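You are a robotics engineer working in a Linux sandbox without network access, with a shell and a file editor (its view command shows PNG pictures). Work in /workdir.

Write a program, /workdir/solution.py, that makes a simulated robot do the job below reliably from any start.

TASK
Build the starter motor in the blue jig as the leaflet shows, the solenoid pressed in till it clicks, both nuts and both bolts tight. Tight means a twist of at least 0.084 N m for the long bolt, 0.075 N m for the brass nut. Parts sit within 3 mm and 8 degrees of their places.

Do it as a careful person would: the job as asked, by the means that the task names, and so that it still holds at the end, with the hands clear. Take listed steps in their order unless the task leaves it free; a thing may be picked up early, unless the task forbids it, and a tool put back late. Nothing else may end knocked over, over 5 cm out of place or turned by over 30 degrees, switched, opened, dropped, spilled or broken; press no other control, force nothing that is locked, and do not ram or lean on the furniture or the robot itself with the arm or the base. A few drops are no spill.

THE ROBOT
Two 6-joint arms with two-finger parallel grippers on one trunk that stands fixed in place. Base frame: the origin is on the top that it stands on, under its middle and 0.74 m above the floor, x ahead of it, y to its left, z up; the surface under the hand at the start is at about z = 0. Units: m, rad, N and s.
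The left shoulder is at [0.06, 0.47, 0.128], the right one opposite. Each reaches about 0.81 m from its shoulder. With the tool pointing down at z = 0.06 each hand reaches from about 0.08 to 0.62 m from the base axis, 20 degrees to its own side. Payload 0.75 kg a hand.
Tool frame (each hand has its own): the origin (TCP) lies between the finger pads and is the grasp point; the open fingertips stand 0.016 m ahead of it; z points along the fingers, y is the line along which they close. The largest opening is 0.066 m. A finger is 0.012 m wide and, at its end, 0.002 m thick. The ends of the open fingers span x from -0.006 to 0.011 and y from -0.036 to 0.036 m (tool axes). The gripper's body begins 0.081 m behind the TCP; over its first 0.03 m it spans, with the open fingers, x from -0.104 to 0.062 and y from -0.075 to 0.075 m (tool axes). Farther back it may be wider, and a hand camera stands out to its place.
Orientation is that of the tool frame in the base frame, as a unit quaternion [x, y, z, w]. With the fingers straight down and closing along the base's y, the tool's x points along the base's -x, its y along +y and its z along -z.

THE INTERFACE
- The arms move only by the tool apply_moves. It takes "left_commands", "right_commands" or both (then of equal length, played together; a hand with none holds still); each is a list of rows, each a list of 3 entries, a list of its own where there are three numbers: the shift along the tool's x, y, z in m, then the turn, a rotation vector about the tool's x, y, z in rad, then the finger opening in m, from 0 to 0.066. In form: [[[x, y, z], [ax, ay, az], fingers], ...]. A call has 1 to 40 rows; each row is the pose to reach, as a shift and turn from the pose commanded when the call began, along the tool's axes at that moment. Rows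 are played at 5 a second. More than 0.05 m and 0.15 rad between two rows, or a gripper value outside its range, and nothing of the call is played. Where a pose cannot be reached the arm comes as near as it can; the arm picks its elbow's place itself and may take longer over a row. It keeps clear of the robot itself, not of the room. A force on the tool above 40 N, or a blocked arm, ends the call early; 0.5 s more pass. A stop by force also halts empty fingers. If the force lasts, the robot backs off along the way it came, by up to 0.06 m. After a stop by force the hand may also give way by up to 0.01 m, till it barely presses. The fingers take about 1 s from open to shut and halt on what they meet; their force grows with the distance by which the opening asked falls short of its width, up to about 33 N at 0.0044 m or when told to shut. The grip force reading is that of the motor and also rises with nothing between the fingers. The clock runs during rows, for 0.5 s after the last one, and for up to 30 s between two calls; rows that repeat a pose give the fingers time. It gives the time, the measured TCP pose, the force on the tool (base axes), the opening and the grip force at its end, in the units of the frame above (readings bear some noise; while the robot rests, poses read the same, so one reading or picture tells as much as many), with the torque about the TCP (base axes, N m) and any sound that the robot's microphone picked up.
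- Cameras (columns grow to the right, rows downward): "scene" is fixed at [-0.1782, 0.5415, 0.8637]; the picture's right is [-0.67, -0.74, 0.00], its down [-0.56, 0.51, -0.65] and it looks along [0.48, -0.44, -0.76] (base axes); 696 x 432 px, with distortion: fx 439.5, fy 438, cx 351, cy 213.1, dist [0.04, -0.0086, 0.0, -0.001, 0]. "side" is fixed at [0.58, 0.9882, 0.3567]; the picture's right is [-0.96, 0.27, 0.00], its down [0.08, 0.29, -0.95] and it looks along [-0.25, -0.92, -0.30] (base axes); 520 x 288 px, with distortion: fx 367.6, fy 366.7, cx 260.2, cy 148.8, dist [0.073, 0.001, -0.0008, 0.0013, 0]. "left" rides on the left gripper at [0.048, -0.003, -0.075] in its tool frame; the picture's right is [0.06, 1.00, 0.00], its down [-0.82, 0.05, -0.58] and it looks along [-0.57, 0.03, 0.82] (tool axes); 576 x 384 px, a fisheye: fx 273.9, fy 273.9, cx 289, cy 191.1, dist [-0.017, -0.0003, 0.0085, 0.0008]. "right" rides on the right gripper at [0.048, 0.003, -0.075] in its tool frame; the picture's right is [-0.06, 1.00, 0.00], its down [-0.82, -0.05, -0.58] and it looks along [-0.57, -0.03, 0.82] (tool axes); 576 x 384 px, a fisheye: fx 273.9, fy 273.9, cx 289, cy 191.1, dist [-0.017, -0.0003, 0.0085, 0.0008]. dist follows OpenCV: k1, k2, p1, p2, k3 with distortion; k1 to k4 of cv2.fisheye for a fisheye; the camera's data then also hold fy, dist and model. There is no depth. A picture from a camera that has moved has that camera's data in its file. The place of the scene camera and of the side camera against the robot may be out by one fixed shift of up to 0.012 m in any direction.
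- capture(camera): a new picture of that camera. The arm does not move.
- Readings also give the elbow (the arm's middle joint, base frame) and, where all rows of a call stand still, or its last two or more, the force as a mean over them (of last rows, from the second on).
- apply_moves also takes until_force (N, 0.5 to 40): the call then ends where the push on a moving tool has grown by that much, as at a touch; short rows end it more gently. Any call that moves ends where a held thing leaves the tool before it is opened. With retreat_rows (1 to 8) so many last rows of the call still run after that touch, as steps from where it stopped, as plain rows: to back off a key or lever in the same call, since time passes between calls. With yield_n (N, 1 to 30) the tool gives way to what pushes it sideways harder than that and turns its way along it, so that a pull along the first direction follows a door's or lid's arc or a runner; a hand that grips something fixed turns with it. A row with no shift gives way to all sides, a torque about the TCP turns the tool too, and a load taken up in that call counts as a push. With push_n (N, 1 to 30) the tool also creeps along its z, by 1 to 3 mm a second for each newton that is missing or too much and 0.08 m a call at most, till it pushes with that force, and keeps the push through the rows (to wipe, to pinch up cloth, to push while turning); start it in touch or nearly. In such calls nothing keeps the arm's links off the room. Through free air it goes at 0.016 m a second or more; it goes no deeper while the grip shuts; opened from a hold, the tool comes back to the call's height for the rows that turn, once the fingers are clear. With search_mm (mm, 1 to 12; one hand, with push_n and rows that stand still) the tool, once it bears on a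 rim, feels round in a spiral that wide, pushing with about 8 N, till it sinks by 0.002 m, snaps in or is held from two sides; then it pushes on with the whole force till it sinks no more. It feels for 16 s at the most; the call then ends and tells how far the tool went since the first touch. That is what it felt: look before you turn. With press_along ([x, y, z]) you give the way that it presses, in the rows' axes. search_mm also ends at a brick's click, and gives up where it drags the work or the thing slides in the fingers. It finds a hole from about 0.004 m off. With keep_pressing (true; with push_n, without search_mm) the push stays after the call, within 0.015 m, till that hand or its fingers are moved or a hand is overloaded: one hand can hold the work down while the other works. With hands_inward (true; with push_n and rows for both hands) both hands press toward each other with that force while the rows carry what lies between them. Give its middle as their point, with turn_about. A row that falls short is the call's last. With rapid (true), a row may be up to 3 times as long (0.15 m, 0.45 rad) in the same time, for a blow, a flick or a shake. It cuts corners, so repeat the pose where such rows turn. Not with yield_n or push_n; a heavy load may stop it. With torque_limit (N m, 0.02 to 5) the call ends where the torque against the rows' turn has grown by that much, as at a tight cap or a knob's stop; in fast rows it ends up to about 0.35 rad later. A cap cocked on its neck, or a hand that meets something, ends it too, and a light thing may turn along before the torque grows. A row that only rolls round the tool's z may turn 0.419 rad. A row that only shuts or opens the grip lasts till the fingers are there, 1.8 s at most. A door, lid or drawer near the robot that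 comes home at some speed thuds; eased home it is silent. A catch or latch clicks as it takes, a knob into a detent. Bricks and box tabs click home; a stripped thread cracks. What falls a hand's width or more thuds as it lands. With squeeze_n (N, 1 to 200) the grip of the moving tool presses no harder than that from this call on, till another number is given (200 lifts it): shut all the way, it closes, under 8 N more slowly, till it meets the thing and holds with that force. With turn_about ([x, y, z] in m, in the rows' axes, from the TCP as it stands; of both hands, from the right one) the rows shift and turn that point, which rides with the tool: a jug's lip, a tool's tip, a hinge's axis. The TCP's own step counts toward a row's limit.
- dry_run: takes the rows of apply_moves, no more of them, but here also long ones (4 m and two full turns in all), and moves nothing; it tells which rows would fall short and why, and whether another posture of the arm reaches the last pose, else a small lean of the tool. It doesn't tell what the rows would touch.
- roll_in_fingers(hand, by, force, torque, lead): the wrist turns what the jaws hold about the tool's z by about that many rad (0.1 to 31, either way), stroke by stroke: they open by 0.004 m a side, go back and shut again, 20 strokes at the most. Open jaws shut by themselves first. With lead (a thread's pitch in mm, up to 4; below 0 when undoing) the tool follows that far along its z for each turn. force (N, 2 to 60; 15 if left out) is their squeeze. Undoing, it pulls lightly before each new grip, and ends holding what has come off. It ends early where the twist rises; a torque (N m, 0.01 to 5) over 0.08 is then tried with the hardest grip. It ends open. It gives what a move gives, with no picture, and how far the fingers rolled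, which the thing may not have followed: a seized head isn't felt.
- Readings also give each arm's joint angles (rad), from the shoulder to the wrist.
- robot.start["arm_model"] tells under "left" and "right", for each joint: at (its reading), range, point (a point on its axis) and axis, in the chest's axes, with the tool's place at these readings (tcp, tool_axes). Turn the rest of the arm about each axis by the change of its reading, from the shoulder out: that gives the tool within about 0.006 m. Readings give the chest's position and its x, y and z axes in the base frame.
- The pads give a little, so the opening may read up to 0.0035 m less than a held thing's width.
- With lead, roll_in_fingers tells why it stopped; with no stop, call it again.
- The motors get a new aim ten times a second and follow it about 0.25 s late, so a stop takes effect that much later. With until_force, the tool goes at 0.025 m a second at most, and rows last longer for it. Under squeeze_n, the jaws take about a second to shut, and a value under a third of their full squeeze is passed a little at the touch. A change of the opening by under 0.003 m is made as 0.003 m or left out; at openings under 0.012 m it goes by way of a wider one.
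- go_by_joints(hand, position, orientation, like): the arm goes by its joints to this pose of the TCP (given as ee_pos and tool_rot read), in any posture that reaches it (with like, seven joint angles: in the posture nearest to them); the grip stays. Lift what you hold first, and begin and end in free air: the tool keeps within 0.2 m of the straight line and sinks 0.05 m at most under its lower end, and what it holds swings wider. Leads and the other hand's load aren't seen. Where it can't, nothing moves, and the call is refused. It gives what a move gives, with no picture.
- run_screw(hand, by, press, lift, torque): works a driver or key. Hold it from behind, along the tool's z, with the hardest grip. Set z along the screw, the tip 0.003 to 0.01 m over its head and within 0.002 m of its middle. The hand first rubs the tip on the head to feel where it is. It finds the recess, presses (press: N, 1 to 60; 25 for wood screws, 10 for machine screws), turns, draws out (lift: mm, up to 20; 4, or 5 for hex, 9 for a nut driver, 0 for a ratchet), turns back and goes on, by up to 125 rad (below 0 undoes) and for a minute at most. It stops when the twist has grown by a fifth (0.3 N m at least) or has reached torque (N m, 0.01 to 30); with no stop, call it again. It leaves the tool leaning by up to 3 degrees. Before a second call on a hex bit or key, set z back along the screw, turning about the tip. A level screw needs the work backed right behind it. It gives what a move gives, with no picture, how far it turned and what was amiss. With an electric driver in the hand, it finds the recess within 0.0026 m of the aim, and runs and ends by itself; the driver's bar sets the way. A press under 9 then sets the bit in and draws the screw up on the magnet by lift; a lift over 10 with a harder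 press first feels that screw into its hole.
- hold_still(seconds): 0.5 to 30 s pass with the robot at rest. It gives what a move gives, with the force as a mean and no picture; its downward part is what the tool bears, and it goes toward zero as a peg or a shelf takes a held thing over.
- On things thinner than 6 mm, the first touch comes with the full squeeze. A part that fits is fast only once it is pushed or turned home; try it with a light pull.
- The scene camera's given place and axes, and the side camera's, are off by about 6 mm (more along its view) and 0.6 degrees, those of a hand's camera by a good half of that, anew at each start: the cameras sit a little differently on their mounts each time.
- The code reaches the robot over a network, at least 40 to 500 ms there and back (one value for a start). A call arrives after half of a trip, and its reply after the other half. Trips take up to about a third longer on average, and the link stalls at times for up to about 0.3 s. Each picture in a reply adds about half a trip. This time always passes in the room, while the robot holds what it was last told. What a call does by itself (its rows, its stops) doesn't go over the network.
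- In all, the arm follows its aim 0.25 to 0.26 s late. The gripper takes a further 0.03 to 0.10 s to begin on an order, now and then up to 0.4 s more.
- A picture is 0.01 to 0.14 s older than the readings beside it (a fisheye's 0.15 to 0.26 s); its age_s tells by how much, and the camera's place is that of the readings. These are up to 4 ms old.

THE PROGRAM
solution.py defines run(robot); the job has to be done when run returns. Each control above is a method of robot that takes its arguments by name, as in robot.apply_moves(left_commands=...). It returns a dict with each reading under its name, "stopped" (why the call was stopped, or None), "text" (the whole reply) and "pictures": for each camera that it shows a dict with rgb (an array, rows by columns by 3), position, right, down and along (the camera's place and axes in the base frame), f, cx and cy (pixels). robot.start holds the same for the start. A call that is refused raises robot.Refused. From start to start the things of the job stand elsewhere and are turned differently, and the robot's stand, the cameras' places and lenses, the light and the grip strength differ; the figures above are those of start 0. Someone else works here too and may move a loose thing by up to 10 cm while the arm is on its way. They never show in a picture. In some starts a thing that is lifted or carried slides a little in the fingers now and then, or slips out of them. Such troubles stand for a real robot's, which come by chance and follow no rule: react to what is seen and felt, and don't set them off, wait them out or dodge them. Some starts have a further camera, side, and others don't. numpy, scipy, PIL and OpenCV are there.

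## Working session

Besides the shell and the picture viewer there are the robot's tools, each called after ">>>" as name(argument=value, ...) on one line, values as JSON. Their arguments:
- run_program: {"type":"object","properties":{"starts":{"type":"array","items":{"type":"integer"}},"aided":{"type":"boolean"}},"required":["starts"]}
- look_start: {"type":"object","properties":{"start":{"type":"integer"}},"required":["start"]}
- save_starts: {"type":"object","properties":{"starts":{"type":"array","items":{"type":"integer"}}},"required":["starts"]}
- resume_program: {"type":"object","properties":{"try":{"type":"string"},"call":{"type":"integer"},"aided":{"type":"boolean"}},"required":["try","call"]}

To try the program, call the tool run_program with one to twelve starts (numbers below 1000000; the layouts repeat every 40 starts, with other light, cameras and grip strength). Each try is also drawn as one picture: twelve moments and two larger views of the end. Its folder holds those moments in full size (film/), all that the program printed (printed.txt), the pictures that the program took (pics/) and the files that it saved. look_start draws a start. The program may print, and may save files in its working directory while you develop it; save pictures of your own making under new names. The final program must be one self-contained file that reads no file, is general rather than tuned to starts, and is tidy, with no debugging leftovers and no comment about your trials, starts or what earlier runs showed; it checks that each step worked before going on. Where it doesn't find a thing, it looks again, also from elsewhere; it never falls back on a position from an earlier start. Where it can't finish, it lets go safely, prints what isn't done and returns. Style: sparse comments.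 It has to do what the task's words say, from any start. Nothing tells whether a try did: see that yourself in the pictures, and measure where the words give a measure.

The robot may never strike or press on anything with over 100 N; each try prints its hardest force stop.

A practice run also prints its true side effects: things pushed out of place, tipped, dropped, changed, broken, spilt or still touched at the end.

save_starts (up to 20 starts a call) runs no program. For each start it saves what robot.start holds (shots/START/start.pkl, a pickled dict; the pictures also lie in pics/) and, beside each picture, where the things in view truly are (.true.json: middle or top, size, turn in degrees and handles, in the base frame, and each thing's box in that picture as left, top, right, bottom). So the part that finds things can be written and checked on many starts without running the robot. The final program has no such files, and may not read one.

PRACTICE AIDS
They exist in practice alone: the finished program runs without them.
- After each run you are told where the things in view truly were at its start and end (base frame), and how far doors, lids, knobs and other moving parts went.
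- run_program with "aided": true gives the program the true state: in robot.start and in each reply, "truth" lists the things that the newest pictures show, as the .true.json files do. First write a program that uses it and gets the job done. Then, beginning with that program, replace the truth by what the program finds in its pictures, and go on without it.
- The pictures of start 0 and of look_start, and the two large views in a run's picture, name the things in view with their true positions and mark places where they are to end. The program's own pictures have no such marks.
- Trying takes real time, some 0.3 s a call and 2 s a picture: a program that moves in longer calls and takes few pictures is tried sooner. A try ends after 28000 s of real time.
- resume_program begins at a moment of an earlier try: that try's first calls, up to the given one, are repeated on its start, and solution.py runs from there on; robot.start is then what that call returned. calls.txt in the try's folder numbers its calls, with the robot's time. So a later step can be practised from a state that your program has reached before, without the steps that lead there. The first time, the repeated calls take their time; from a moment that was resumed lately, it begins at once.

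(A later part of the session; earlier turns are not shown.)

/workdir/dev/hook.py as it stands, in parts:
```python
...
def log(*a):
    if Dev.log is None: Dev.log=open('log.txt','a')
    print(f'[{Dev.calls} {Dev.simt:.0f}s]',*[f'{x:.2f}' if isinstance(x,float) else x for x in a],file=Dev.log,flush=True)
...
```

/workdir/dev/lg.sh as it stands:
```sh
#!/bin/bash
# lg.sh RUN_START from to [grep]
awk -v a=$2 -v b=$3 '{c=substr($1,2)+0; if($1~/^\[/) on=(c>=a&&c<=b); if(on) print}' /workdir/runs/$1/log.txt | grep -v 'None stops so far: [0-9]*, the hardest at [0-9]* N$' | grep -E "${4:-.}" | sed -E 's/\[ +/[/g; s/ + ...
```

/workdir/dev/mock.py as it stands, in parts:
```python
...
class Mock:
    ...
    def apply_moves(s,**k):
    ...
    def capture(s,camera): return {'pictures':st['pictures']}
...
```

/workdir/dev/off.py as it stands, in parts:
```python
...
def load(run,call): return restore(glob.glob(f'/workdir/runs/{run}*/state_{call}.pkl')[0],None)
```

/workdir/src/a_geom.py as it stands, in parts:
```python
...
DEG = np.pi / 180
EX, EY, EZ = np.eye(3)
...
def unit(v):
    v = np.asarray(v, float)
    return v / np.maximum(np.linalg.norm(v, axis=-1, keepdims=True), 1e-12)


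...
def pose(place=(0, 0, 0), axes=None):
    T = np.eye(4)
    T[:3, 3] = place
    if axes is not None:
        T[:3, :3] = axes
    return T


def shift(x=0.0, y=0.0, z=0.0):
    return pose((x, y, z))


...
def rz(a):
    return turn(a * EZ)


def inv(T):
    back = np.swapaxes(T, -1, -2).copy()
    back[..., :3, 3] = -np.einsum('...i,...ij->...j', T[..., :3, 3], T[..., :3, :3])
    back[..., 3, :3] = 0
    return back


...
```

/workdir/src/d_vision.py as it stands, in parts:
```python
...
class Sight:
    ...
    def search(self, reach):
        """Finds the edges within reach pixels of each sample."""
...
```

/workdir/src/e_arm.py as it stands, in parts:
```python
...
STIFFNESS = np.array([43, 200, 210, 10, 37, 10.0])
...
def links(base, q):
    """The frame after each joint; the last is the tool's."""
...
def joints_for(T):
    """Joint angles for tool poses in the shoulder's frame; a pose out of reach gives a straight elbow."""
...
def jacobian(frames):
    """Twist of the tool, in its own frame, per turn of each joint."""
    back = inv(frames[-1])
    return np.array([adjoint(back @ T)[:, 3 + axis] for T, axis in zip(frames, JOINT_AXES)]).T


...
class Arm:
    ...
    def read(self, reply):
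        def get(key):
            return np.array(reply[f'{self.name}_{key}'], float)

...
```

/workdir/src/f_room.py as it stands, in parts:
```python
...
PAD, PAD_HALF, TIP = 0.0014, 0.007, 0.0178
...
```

View /workdir/tmp/o.png

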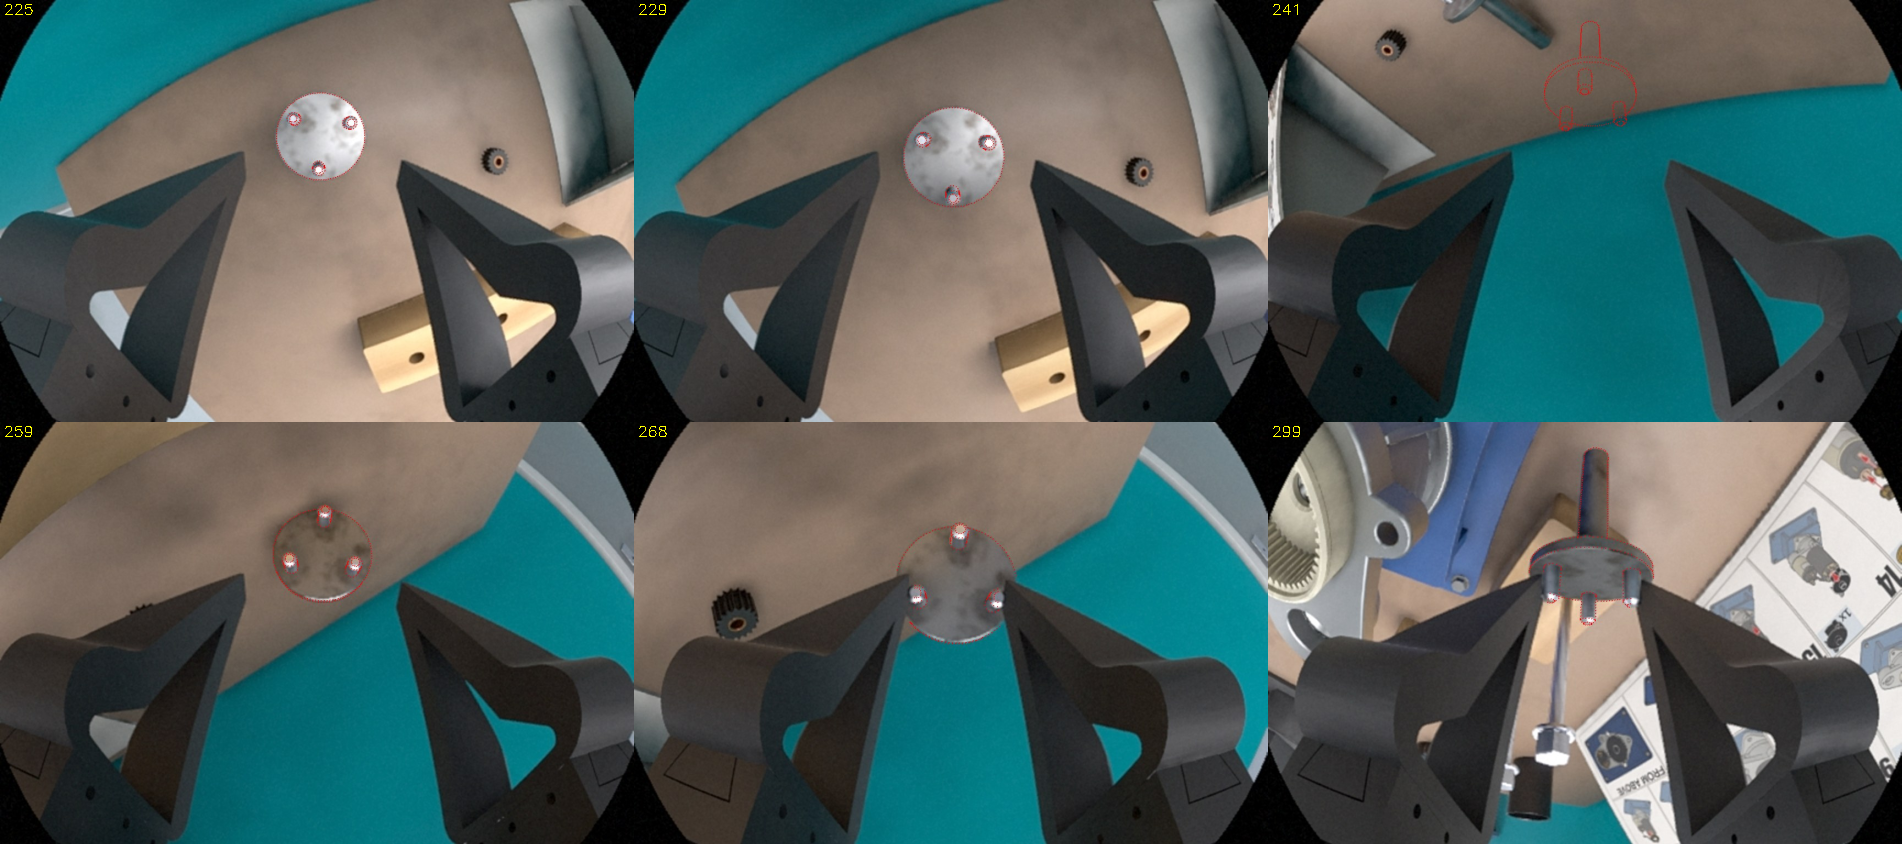

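```bash
cd /workdir; cp -r src tmp/src_bak6; cat > solution.py <<'E'
import numpy as np, cv2
from scipy.spatial.transform import Rotation
def run(robot):
    r=robot.start
    def show(t,r):
        print(t,r['right_ee_pos'],r['right_wrist_force'],r['right_torque'],'L',r['left_ee_pos'],r['left_wrist_force'],r['stopped'] if 'stopped' in r else '',[l for l in r.get('text','').split('\n') if 'heard' in l or 'press' in l or 'went' in l])
    def pics(t):
        ims=[robot.capture(camera=c) for c in ('left','right','scene')]
        print([(x['name'],x['centre'],x['yaw'],x['tilt']) for x in ims[1].get('truth',[]) if x['name'] in('new solenoid','nose casting')])
    show('start',r); pics(0)
    R=Rotation.from_quat(r['right_tool_rot']).as_matrix(); print(R[:,2])
    for f in (10,18,24,30,30):
        r=robot.apply_moves(right_commands=[[[0,0,0],[0,0,0],0]]*12,push_n=f,press_along=(-R[2]).tolist(),keep_pressing=True); show(f,r)
        if f>=24: pics(f)
E
```

```text
(no output)
```

>>> resume_program(try="053_start103", call=705, aided=true)

```text
start 103: the program ran to its end; ended at 997 s after 17 calls; force stops 0; side effects: st housing is still touched; st solenoid is still touched; picture: runs/054_start103/film.png
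truly, at the start (base frame, m): nose casting middle [0.356, 0.33, 0.035], turned -76.0 degrees; pinion clutch middle [0.204, 0.294, 0.038], turned 121.0 degrees; ring gear middle [0.235, 0.508, 0.013], turned 88.0 degrees; planet carrier middle [0.231, 0.422, 0.015], turned -10.0 degrees; planet gear middle [0.09, 0.119, 0.006], turned -78.0 degrees; planet gear middle [0.543, 0.483, 0.006], turned -164.0 degrees; planet gear middle [0.422, 0.536, 0.006], turned -70.0 degrees; bearing plate middle [0.194, 0.117, 0.005], turned -24.0 degrees; armature middle [0.493, 0.176, 0.06], turned -55.0 degrees; magnet barrel middle [0.476, -0.262, 0.045], turned -19.0 degrees; solenoid plunger middle [0.377, -0.389, 0.022], turned 91.0 degrees; brush plate middle [0.161, -0.297, 0.009], turned -125.0 degrees; brush cover middle [0.363, -0.278, 0.02], turned -163.0 degrees; new solenoid middle [0.176, -0.039, 0.026], turned -170.0 degrees; long bolt middle [0.485, -0.053, 0.071], turned -84.0 degrees; long bolt middle [0.491, -0.097, 0.071], turned -84.0 degrees
truly, at the end (base frame, m): nose casting middle [0.323, 0.055, 0.079], turned -90.0 degrees; pinion clutch middle [0.325, 0.069, 0.058], turned 109.0 degrees; ring gear middle [0.325, 0.069, 0.111], turned 86.0 degrees; planet carrier middle [0.324, 0.069, 0.08], turned -122.0 degrees; planet gear middle [0.325, 0.084, 0.113], turned -163.0 degrees; planet gear middle [0.311, 0.062, 0.113], turned -73.0 degrees; bearing plate middle [0.325, 0.069, 0.125], turned -8.0 degrees; armature middle [0.325, 0.069, 0.167], turned -66.0 degrees; magnet barrel middle [0.325, 0.07, 0.155], turned -59.0 degrees; solenoid plunger middle [0.325, 0.006, 0.106], turned 93.0 degrees; brush plate middle [0.161, -0.297, 0.009], turned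 -125.0 degrees; brush cover middle [0.363, -0.278, 0.02], turned -163.0 degrees; new solenoid middle [0.326, 0.009, 0.154], turned -91.0 degrees; long bolt middle [0.485, -0.053, 0.071], turned -84.0 degrees; long bolt middle [0.491, -0.097, 0.071], turned -84.0 degrees; brass nut middle [0.429, 0.09, 0.005], turned -102.0 degrees
start [0.3259, 0.0095, 0.2016] [-0.1, 0.2, -3.5] [0.15, -0.08, -0.01] L [0.3367, 0.1156, 0.0753] [-0.5, -0.1, 13.4] None ['left_still pressing with: 12']
[('nose casting', [0.323, 0.055, 0.079], -90.0, 0), ('new solenoid', [0.325, 0.005, 0.154], -90.0, 0)]
[-0.00305143  0.32104457 -0.94705917]
10 [0.3264, 0.0111, 0.1978] [2.1, 4.1, 11.6] [-0.19, 0.04, 0.01] L [0.3367, 0.1156, 0.0752] [0.2, 0.6, 13.3] None ['left_still pressing with: 12', 'right_still pressing with: 10']
18 [0.3262, 0.0129, 0.1978] [0.7, 1.2, 21.6] [-0.26, 0.07, 0.01] L [0.3367, 0.1156, 0.0752] [0.0, 0.6, 13.6] None ['left_still pressing with: 12', 'right_still pressing with: 18']
24 [0.3265, 0.0134, 0.1976] [0.0, -1.0, 27.0] [-0.3, 0.09, -0.01] L [0.3367, 0.1156, 0.0752] [0.0, 1.2, 12.9] None ['left_still pressing with: 12', 'right_still pressing with: 24']
[('nose casting', [0.323, 0.055, 0.079], -90.0, 0), ('new solenoid', [0.325, 0.008, 0.154], -90.0, 3)]
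30 [0.3279, 0.0147, 0.1983] [0.6, -2.0, 33.8] [-0.35, 0.13, -0.01] L [0.3367, 0.1156, 0.0751] [0.3, 0.1, 12.9] None ['left_still pressing with: 12', 'right_still pressing with: 30']
[('nose casting', [0.323, 0.055, 0.079], -90.0, 0), ('new solenoid', [0.326, 0.009, 0.154], -90.0, 5)]
30 [0.3278, 0.0145, 0.1982] [-1.3, -2.8, 32.9] [-0.35, 0.08, 0.02] L [0.3367, 0.1156, 0.0751] [0.1, 0.3, 13.3] None ['left_still pressing with: 12', 'right_still pressing with: 30']
[('nose casting', [0.323, 0.055, 0.079], -90.0, 0), ('new solenoid', [0.326, 0.009, 0.154], -91.0, 4)]
```

```bash
cd /workdir; cat dev/off.py | head -30; cat > /tmp/c.py <<'E'
exec(open('/workdir/dev/off.py').read())
job=load('053_start103',690); room=job.room; arm=room.arms[1]
from scipy.spatial.transform import Rotation as Ro
# find a posture like the pressing one
z=np.array([-0.003,0.321,-0.947])
for r in (0,90,180,270):
    x=unit(np.cross(EX,z)); T=pose((0.3259,0.0095,0.2016),np.c_[x,np.cross(z,x),z])@rz(r*DEG)
    q=joints_for(inv(arm.shoulder)@T)
    fr=links(arm.shoulder,q); fr[-1]=fr[-1]@shift(z=TIP)
    J=fr[-1][:3,:3]@jacobian(fr)[:3]; C=J@np.diag(1/STIFFNESS)@J.T
    print(q,C*1000)
E
python3 /tmp/c.py
```

```text
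import sys,os,glob
sys.path.insert(0,'/workdir/dev')
exec(open('/workdir/dev/lib.py').read())
os.chdir('/workdir/tmp')
exec(open('/workdir/dev/hook.py').read())
log=lambda *a: print(*[f'{x:.2f}' if isinstance(x,float) else x for x in a])
def load(run,call): return restore(glob.glob(f'/workdir/runs/{run}*/state_{call}.pkl')[0],None)
[1.  0.5 1.  0.2 1.4 2.6] [[ 9.1 -4.3 -0.4]
 [-4.3  3.8  0.8]
 [-0.4  0.8  2.4]]
[ 1.   0.5  1.   0.2  1.4 -2.2] [[ 9.1 -4.3 -0.4]
 [-4.3  3.8  0.8]
 [-0.4  0.8  2.4]]
[ 1.   0.5  1.   0.2  1.4 -0.6] [[ 9.1 -4.3 -0.4]
 [-4.3  3.8  0.8]
 [-0.4  0.8  2.4]]
[1.  0.5 1.  0.2 1.4 1. ] [[ 9.1 -4.3 -0.4]
 [-4.3  3.8  0.8]
 [-0.4  0.8  2.4]]
```

```bash
cd /workdir; python3 - <<'E'
import cv2,glob,numpy as np
rows=[]
for c in (1260,1320,1506):
    fs=sorted(glob.glob(f'runs/053_start84/ov/{c:04d}_*'),key=lambda f:int(f.split('_')[-1][:-4]))
    im=cv2.imread(fs[0]); rows.append(np.hstack([im[:620,350:850],im[:620,1152+350:1152+850]]))
cv2.imwrite('tmp/o.png',np.vstack([np.hstack(rows[:2]),np.hstack([rows[2],0*rows[2]])]))
E
cat src/d_vision.py | sed -n 60,254p
```

```text
        scale = 1 + r2 * (k[0] + r2 * (k[1] + r2 * k[4]))
        return np.stack([x * scale + 2 * k[2] * x * y + k[3] * (r2 + 2 * x * x),
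                         y * scale + 2 * k[3] * x * y + k[2] * (r2 + 2 * y * y)], -1) * self.focal + self.centre

    def rays(self, pixels):
        """Unit directions of pixels in the camera's frame."""
        want = flat = (np.asarray(pixels, float) - self.centre) / self.focal
        for _ in range(4):
            r = np.maximum(np.linalg.norm(flat, axis=-1, keepdims=True), 1e-9)
            rays = np.concatenate([flat * np.sin(r) / r, np.cos(r)] if self.fisheye else [flat, r * 0 + 1], -1)
            flat = flat + want - (self.pixels(rays) - self.centre) / self.focal
        return unit(rays)

    def shows(self, pixels):
        inside = ((pixels > 2) & (pixels < self.size - 3)).all(-1)
        u, v = np.moveaxis(np.where(inside[..., None], pixels + 0.5, 0).astype(int), -1, 0)
        return inside & (self.blocked[v, u] == 0)

    def contrast(self, pixels, normals):
        """Strength of the edges that cross the normals at these (n, m, 2) pixels."""
        where = pixels.astype('f4')
        gx, gy = (cv2.remap(g, where, None, cv2.INTER_LINEAR) for g in self.slopes)
        nx, ny = normals.T.astype('f4')[:, :, None, None]
        across, along = gx * nx + gy * ny, gy * nx - gx * ny
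        return np.sqrt(np.maximum((across * across - 1.5 * along * along).sum(-1), 0))


def in_sight(picture, shape, M, points, normals, screens):
    """Which surface points of a shape at M (camera frame) the picture shows."""
    seen = picture.shows(picture.pixels(apply(M, points)))
    lifted = points + normals * shape.cell * 1.1
    for other, N in [(shape, M), *screens]:
        k = np.flatnonzero(seen)
        back = inv(N)
        seen[k] = ~other.hides(apply(back @ M, lifted[k]), back[:3, 3])
    return seen


def outline(picture, shape, M, screens=(), most=400):
    """Indices of the shape's edge samples that should show as edges."""
    eye = inv(M)[:3, 3].astype('f4')
    a, b = np.einsum('fij,ij->fi', shape.faces, eye - shape.points)
    k = np.flatnonzero(np.where(shape.crease, (a > 0) | (b > 0), a * b < 0))
    k = k[picture.shows(picture.pixels(apply(M, shape.points[k])))][:3 * most]
    return k[in_sight(picture, shape, M, shape.points[k], unit(shape.faces[:, k].sum(0)), screens)][:most]


def across_edges(picture, shape, M, k):
    """Pixels of edge samples, the normals there, and how a twist of the shape moves the pixels."""
    points = shape.points[k].astype(float)
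    steps = np.r_[np.zeros((1, 3)), np.eye(3) * 1e-5][:, None]
    pixels = picture.pixels(apply(M, points + steps))
    motion = np.moveaxis(pixels[1:] - pixels[0], 0, -1) / 1e-5
    along = unit(np.einsum('npa,na->np', motion, shape.tangents[k]))
    return pixels[0], along[:, ::-1] * [1, -1], np.concatenate([motion, np.cross(points[:, None], motion)], -1)


class Guess:
    """A pose to be fitted, with its spread (m and rad) about a pivot, along the outer frame's axes."""

    def __init__(self, T, place, angle, pivot=(0, 0, 0)):
        self.T = self.prior = T
        A = adjoint(pose(-apply(T, pivot)) @ T)
        self.weight = A.T @ np.diag(np.r_[np.ones(3) / place, np.ones(3) / angle] ** 2) @ A
        self.spread = np.linalg.inv(self.weight)

    def moved(self):
        return untwist(inv(self.prior) @ self.T)


class Sight:
    """A shape in a picture. Both poses are chains of matrices and guesses, multiplied in order."""

    def __init__(self, picture, camera, shape, place, screens=(), trust=1.0):
        self.picture, self.camera, self.shape, self.place = picture, camera, shape, place
        self.screens, self.trust = screens, trust
        self.k, self.rough, self.aside = np.zeros(0, int), shape.rough, np.zeros(6)

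    @staticmethod
    def product(chain):
        T = np.eye(4)
        for link in chain:
            T = T @ (link.T if isinstance(link, Guess) else link)
        return T

    def relative(self):
        return inv(self.product(self.camera)) @ self.product(self.place) @ twist(self.aside)

    def leeway(self):
        """The covariance of the twist by which a rough shape may seem to lie aside, most of all in depth."""
        shape = self.shape
        ray = shape.middle - inv(self.relative())[:3, 3]
        A = adjoint(pose(shape.middle, between(EZ, unit(ray))[:3, :3]))
        return A @ np.diag(self.rough * np.r_[1, 1, np.array([2.5 * norm(ray), 2, 2, 2]) / shape.radius]) ** 2 @ A.T

    def levers(self):
        """For each guess, the twist of the shape (own frame) per twist of the guess."""
        back = inv(self.product(self.place))
        for chain, sign in ((self.place, 1), (self.camera, -1)):
            for i, link in enumerate(chain):
                if isinstance(link, Guess):
                    yield link, sign * adjoint(back @ self.product(chain[:i + 1]))

    def choose(self):
        view = inv(self.product(self.camera))
        screens = [(shape, view @ self.product(chain)) for shape, chain in self.screens]
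        self.k = outline(self.picture, self.shape, self.relative(), screens)

    def search(self, reach):
        """Finds the edges within reach pixels of each sample."""
        pixels, normals, motion = across_edges(self.picture, self.shape, self.relative(), self.k)
        self.J = np.einsum('np,npa->na', normals, motion)
        steps = np.arange(-reach - 1, reach + 2.0)
        g = self.picture.contrast(pixels[:, None] + steps[:, None] * normals[:, None], normals)
        a, b, c = g[:, :-2], g[:, 1:-1], g[:, 2:]
        peak = (b > a) & (b >= c)
        self.offsets = steps[1:-1] + peak * 0.5 * (a - c) / np.minimum(a - 2 * b + c, -1e-6)
        self.strength = peak * b * b / (b * b + 16) * np.sqrt(b / (b.max(1, keepdims=True) + 1e-6))

    def pull(self, moved, blur):
        gap = self.offsets - moved[:, None]
        w = self.strength * np.exp(-0.5 * (gap / blur) ** 2)
        total = w.sum(1) + 1e-9
        return (w * gap).sum(1) / total, total / (total + 0.25)

    def match(self):
        """The share of the expected edges that are there, 0 to 1."""
        if len(self.k) < 8:
            return 0.0
        self.search(3)
        return float(np.minimum((self.strength * np.exp(-0.5 * (self.offsets / 0.9) ** 2)).sum(1), 1).mean())


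def fit(sights, guesses, blurs=(4, 2.5, 1.5, 1, 0.7)):
    """Moves the guesses until the model edges lie on the picture's, from coarse to fine."""
    slot = {id(g): slice(6 * i, 6 * i + 6) for i, g in enumerate(guesses)}
    n = 6 * len(guesses)
    for stage, blur in enumerate(blurs):
        rows = []
        for s in sights:
            if stage in (0, 2):
                s.choose()
            if len(s.k) >= 8:
                s.search(int(2.5 * blur + 2))
                A = np.zeros((6, n))
                for guess, lever in s.levers():
                    if id(guess) in slot:
                        A[:, slot[id(guess)]] += lever
                rows.append((s, A, s.leeway(), s.aside))
        away = np.concatenate([g.moved() for g in guesses])
        prior = np.zeros((n, n))
        for g in guesses:
            prior[slot[id(g)], slot[id(g)]] = g.weight
        x, H = np.zeros(n), prior
        for _ in range(4):
            H, b, shares = prior.copy(), -prior @ (away + x), []
            for s, A, leeway, before in rows:
                gap, w = s.pull(s.J @ (A @ x + s.aside - before), blur)
                weighted = s.J.T * w * s.trust * min(0.5, 60 / len(w)) / (0.15 + 0.3 * blur * blur)
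                stiff = weighted @ s.J
                soften = np.linalg.inv(np.eye(6) + stiff @ leeway)
                shares.append((soften @ (weighted @ gap + stiff @ s.aside), soften @ stiff @ A))
                H += A.T @ shares[-1][1]
                b += A.T @ shares[-1][0]
            step = np.linalg.solve(H, b)
            x += step
            for (s, _, leeway, _), (pull, stiff) in zip(rows, shares):
                s.aside = leeway @ (pull - stiff @ step)
        spread = np.linalg.inv(H)
        for g in guesses:
            g.T = g.T @ twist(x[slot[id(g)]])
            g.spread = spread[slot[id(g)], slot[id(g)]]


def hunt(sights, guess, draws=3000):
    """Moves a guess to the best of many poses drawn from its spread."""
    root, rows = np.linalg.cholesky(guess.spread), []
    for s in sights:
        levers = [lever for link, lever in s.levers() if link is guess]
        if levers:
            s.choose()
        if levers and len(s.k) >= 8:
            pixels, normals, motion = across_edges(s.picture, s.shape, s.relative(), s.k[:100])
            rows.append((s.picture, pixels.astype('f4'), normals, (motion @ sum(levers) @ root).astype('f4')))
    if not rows:
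        return
    rng = np.random.default_rng(0)
    x = rng.normal(0, 1.3, (draws, 6)).astype('f4')
    x[0] = 0
    for size in (0.5, 0.3, 0.15, 0.07, 0):
        score = sum(len(pixels) * picture.strength(pixels + np.tensordot(x, motion, (1, 2)), normals, size < 0.2)
                    for picture, pixels, normals, motion in rows) / sum(len(row[1]) for row in rows)
        best = x[np.argsort(0.003 * (x * x).sum(1) - score)[:20]]
        x = np.r_[best, best.repeat(draws // 80, 0) + rng.normal(0, size, (draws // 80 * 20, 6))].astype('f4')
    guess.T = guess.T @ twist(root @ best[0])
```

View /workdir/tmp/o.png

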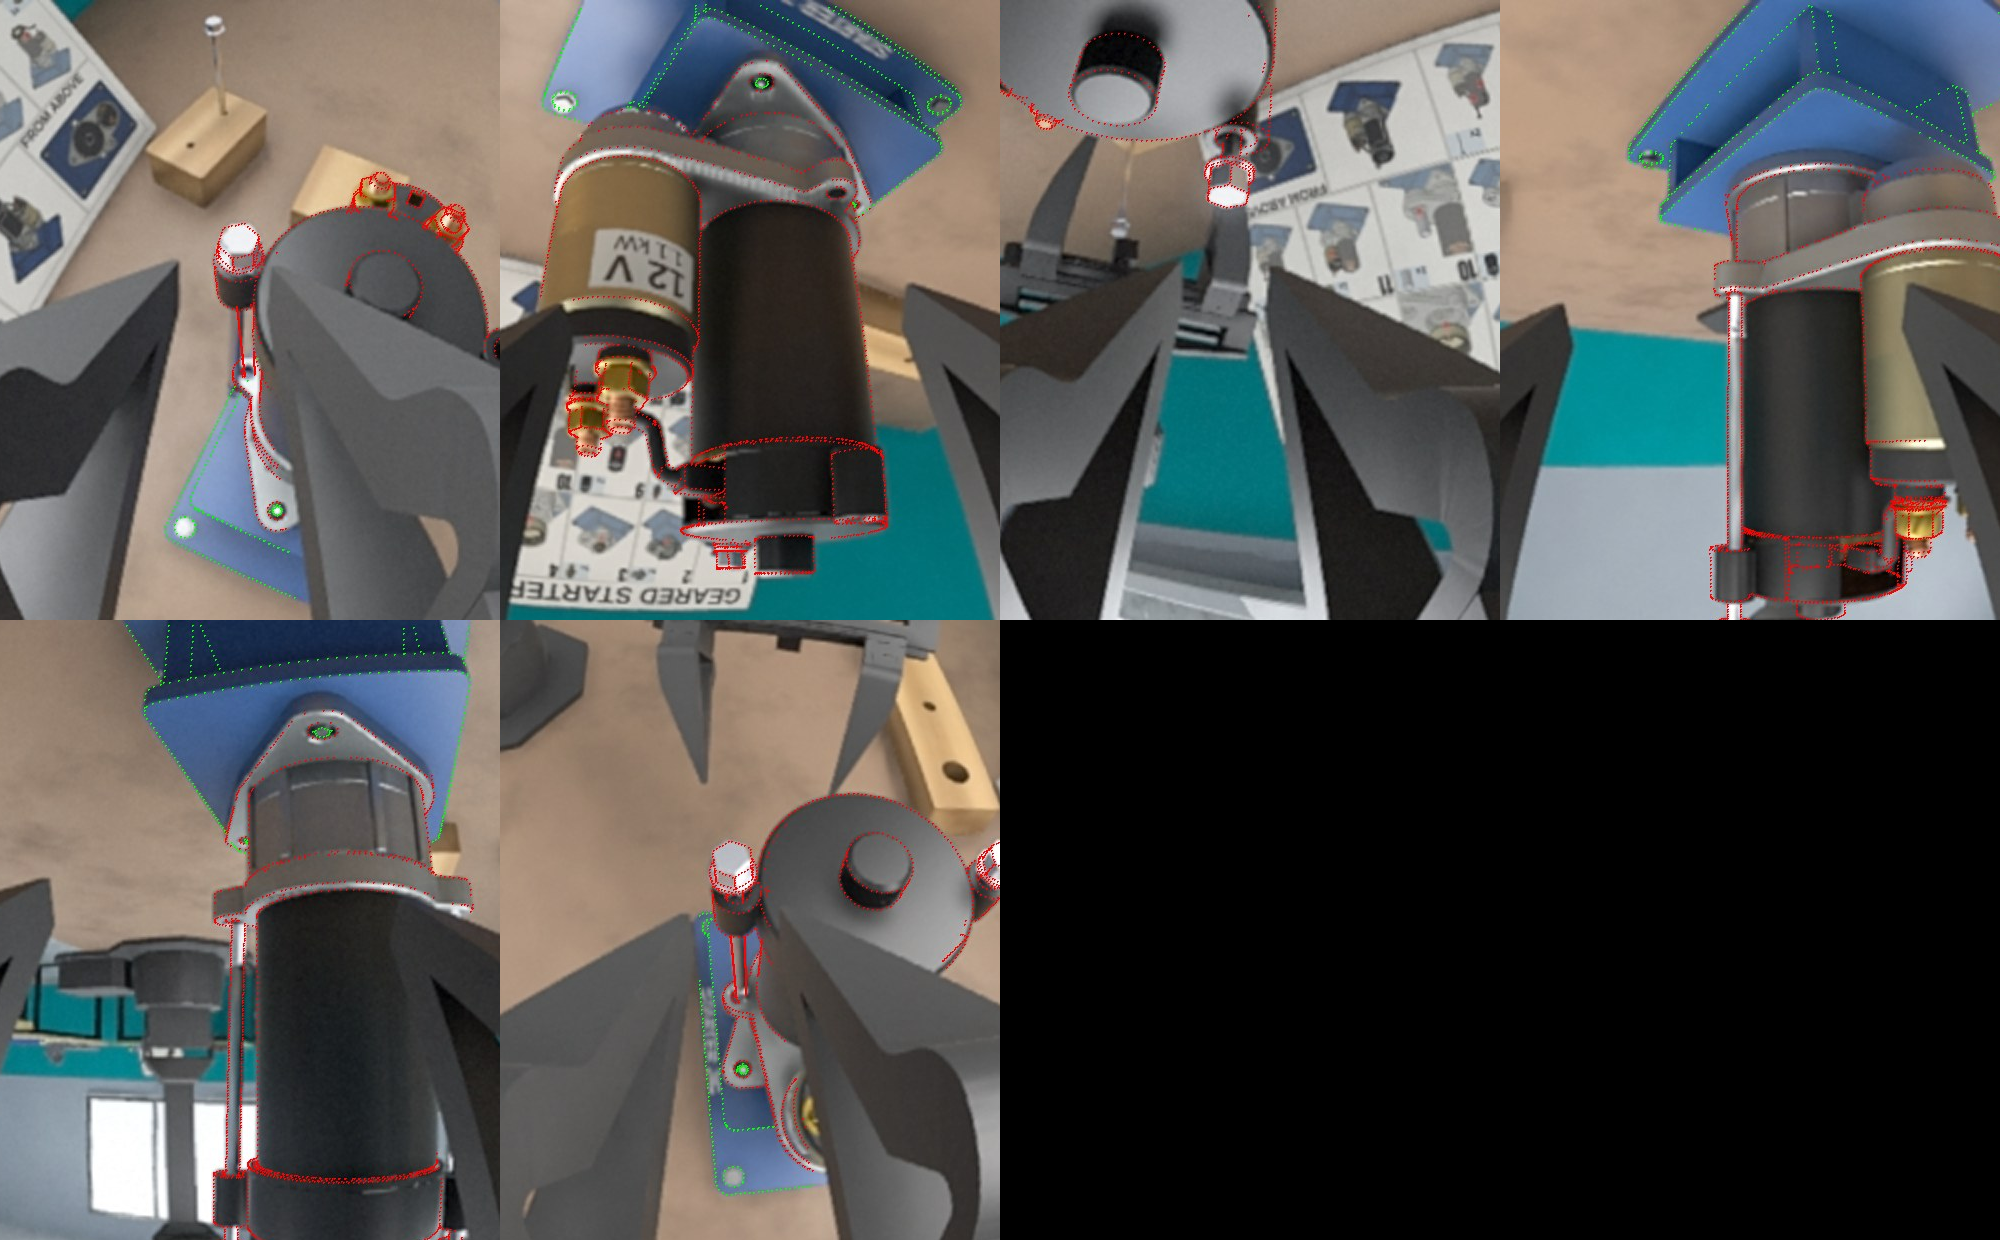

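```bash
cd /workdir; python3 - <<'E'
import re,glob,collections
for part in ['nose','pinion','ring','carrier','planet','bearing','armature','barrel','plunger','solenoid','brushes','nut','cover','bolt']:
    out=[]
    for f in sorted(glob.glob('runs/05[23]*/log.txt')):
        cur=None; s=''
        for l in open(f):
            m=re.search(r'CHECKPOINT (\w+) (\w+)',l)
            if m:
                if cur==part: out.append(s)
                cur=m[2] if m[1]=='place' else None; s=''
            if '  caught' in l: s+='c'
            if '] down' in l: s+='D'
            if 'TROUBLE' in l: s+='!'
    print(part,' '.join(x[:14] for x in out))
E
for r in 91 86 87 120 122; do W=120 dev/lg.sh 053_start$r 990 1270 'lower 0.00|pressed|caught|inspect bolt|gate' | awk '/gate/{g=$0;next} {if(g&&/lower 0.00/&&0)print g; print}' | head -32; echo; done
```

```text
nose D D D cD D D D !D D D D ccccD D D cD D
pinion D ccccD cD cccD ccD ccccD ccD D D ccD !cD cD D cccD !D cD
ring D D D D !D D D D D D D D D D D D
carrier D D D D !!!!!cD D D !D !!cD !!!!D D D D D D D
planet !D D !!!!!!!!!!!! D D D !!D D D D D D D D D!!!!!!!!!!! D D D!!cccccccccc! D D D!!!!!!!!!!! !D D !D!!!!!!!!!!! D D D D !D D D D D D!!!!!!!!!!!!! !!!!!!!!D!!! D D D D D D D D D D D D
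bearing D !D D D D !! D D D D D D D D
armature D D !cD D D D D D D D D D D
barrel ccccD D cD D cD D D D cD D D cD D
plunger D D D D D D D D D D D !cD D
solenoid ccD !!!!D ccD ccD D ccD cccD D D D D D
brushes D D D D !!!! D D D D D D
nut D !!!cccD! D !D !D !!!D D!!!!!!!!!!! !!!!!!!!!!!! D!!!D!!!!!!! D D !D D !D D D cD D D D D
cover D D !!!D D D D D D D D
bolt !DD D D DD cD D D D D D D cD ccccDDDD DD D !D!D ccD D D DD
[1040 1705s] lower 0.00 [-1.1 1.2 -0.7] [3.7 7.8 3. ] 9.80
[1064 1736s] lower 0.00 [-0.9 0.7 0.9] [1. 3.5 2.4] 8.80
[1065 1737s] pressed [0.7 1.4 -0.5] [-0.3 1.1 9.7] 8.80
[1070 1741s] inspect bolt [0.5 0.6 0.2 -0.1 -0.1 1.4] 0.50 0.57
[1119 1819s] lower 0.00 [-0.3 -1.7 -1.1] [2.8 6.4 2.9] 9.80
[1143 1855s] lower 0.00 [-0. 0.3 -0.3] [2.8 5.5 3.1] 9.80
[1144 1857s] pressed [0.6 2.8 -0.3] [3.1 6.8 7.3] 9.80
[1149 1861s] inspect bolt [3. 4.7 2.9 0.8 -0.3 -0.6] 0.67 0.77
[1202 1957s] lower 0.00 [0. 0.1 1.5] [3.3 6.5 2.9] 8.80
[1212 1972s] lower 0.00 [0.3 0.5 1.2] [3.3 6.7 2.8] 8.80
[1213 1974s] pressed [0.2 0.6 -1.1] [2.9 4.2 5.1] 8.80
[1218 1978s] inspect bolt [0.4 -1. 0.4 -0.7 -0.2 -1.1] 0.67 0.71

[997 1495s] lower 0.00 [0.9 0.3 1.1] [7.2 9.6 2.7] 19.00
[998 1497s] pressed [1.1 0.6 0.7] [5.1 7.2 5.9] 19.00
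[1054 1578s] lower 0.00 [1.1 -0.4 1.1] [0.5 0.4 2.1] 10.10
[1068 1592s] lower 0.00 [1. -1.3 -0.4] [1.5 -1.8 2.9] 10.10
[1069 1593s] pressed [0.8 -2.4 -0.4] [0.5 2. 7.7] 10.10
[1074 1597s] inspect bolt [0.8 0.2 -0.5 0.4 -0.9 2.4] 0.66 0.63
[1147 1708s] lower 0.00 [0.5 0.2 2.1] [-0.8 1. 2.3] 8.60
[1154 1725s] lower 0.00 [0.5 0.1 0.9] [4.9 5.6 1.3] 8.60
[1155 1727s] pressed [0.6 2.9 0.7] [1.1 2.3 6.5] 8.60
[1160 1730s] inspect bolt [1.8 0.4 3.3 -0.3 -0.9 -0.4] 0.55 0.60
[1209 1810s] lower 0.00 [-0.8 -0. 1.3] [2.4 -5.8 2.7] 9.90
[1216 1824s] lower 0.00 [0.2 -1. -0.6] [0.8 -0.9 4.9] 9.90
[1217 1825s] pressed [0.8 -2.1 -0.6] [4.2 -8.9 4.6] 9.90
[1222 1829s] inspect bolt [-4.6 -2.5 0.1 -1. 2. 4.9] 0.64 0.64

[997 1645s] lower 0.00 [-0.1 0.4 0.7] [4.9 7.6 4.7] 13.90
[998 1646s] pressed [-0.1 0.4 0.5] [2.2 3.6 14.7] 13.90
[1096 1853s] lower 0.00 [-0.2 -0. -1.6] [4.2 10.3 3. ] 18.70
[1104 1862s] lower 0.00 [0.4 0.2 0.8] [3.7 9.8 3.7] 18.70
[1105 1863s] pressed [0.6 0.3 1. ] [4.3 9. 6.2] 18.70
[1157 1954s] lower 0.00 [-0.5 0.3 -0.3] [1.7 0.4 2.8] 9.90
[1169 1974s] lower 0.00 [1.7 3.2 3.9] [1.6 2.6 6.9] 8.80
[1169 1974s] caught 3.85 [0. 0.]
[1176 1984s] lower 0.00 [0.8 3.3 5.1] [-0.4 0.1 6.3] 8.80
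[1176 1984s] caught 5.11 [0. 0.]
[1195 2008s] lower 0.00 [0.8 0.1 0.4] [1.3 0. 3.5] 8.80
[1196 2009s] pressed [2.8 2.9 0.2] [3.6 2.7 9.3] 8.80
[1201 2014s] inspect bolt [2.1 1.8 0.2 0.4 -1.4 1.2] 0.49 0.54
[1250 2104s] lower 0.00 [0.3 0.4 0.2] [0.7 -0.1 3.1] 9.90
[1261 2128s] lower 0.00 [-0.8 0.1 1.9] [3. 7.7 2.5] 9.90
[1262 2130s] pressed [-0.6 0.9 -3.4] [-0.8 0.9 7.7] 9.90
[1267 2134s] inspect bolt [-1.4 1.3 1. 1.6 1.1 1.7] 0.60 0.66

[1101 1801s] lower 0.00 [-0.2 -0.2 -1.4] [3.9 13.1 2.5] 18.90
[1106 1805s] lower 0.00 [0.4 -0.5 0.8] [2.8 11.7 1.8] 18.90
[1107 1807s] pressed [1. 0.7 -0. ] [0.1 3.7 8.7] 18.90
[1158 1891s] lower 0.00 [0.7 -1.4 0.5] [1.7 -0.4 3.1] 12.20
[1165 1904s] lower 0.00 [0.1 -0.7 1. ] [0.4 0.4 1.4] 12.20
[1166 1905s] pressed [0.5 -0.5 -4.1] [1.8 -0.2 7.6] 12.20
[1171 1911s] inspect bolt [0.3 0.1 -2.1 -0. -0.8 0.7] 0.50 0.55
[1209 1980s] lower 0.00 [-0.9 0.4 -0.5] [3.2 6.4 1.8] 10.10
[1217 1994s] lower 0.00 [-0.4 -0.4 -0.2] [-0.1 -3.9 7.5] 10.10
[1218 1995s] pressed [-0.7 0.7 -0.3] [-0.3 -4.9 8.7] 10.10
[1223 1999s] inspect bolt [-0.9 0.2 0.4 0.5 -0.3 -2.1] 0.53 0.55

[1100 1718s] lower 0.00 [1. 0.1 -1.8] [4.5 11.9 1.9] 18.70
[1108 1726s] lower 0.00 [0.9 2.1 4.1] [3.6 10.4 3.3] 18.90
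[1109 1728s] pressed [0.7 1.2 1.3] [3.6 9.4 3.7] 18.70
[1164 1813s] lower 0.00 [-0.2 0.8 -0.3] [0.2 0.2 2.9] 10.10
[1177 1827s] lower 0.00 [0.6 0.4 0. ] [-0.2 1.6 5. ] 9.90
[1178 1828s] pressed [2.5 -2.4 0.3] [-0.6 0.9 9.2] 9.90
[1183 1832s] inspect bolt [-0.4 0.9 0.4 -0. -0.4 -1.1] 0.56 0.59
[1226 1913s] caught 20.57 [0. 0.]
[1235 1929s] lower 0.00 [-0.1 1.1 3. ] [4.8 7.9 1.3] 10.10
[1243 1948s] lower 0.00 [1. 0.4 1.7] [0.8 0.6 3.4] 9.90
[1244 1949s] pressed [1.1 1.3 0.3] [0.2 -3.8 8.8] 9.90
[1249 1954s] inspect bolt [-0.6 -0.2 0.2 -0.4 0.4 4.8] 0.57 0.58
```

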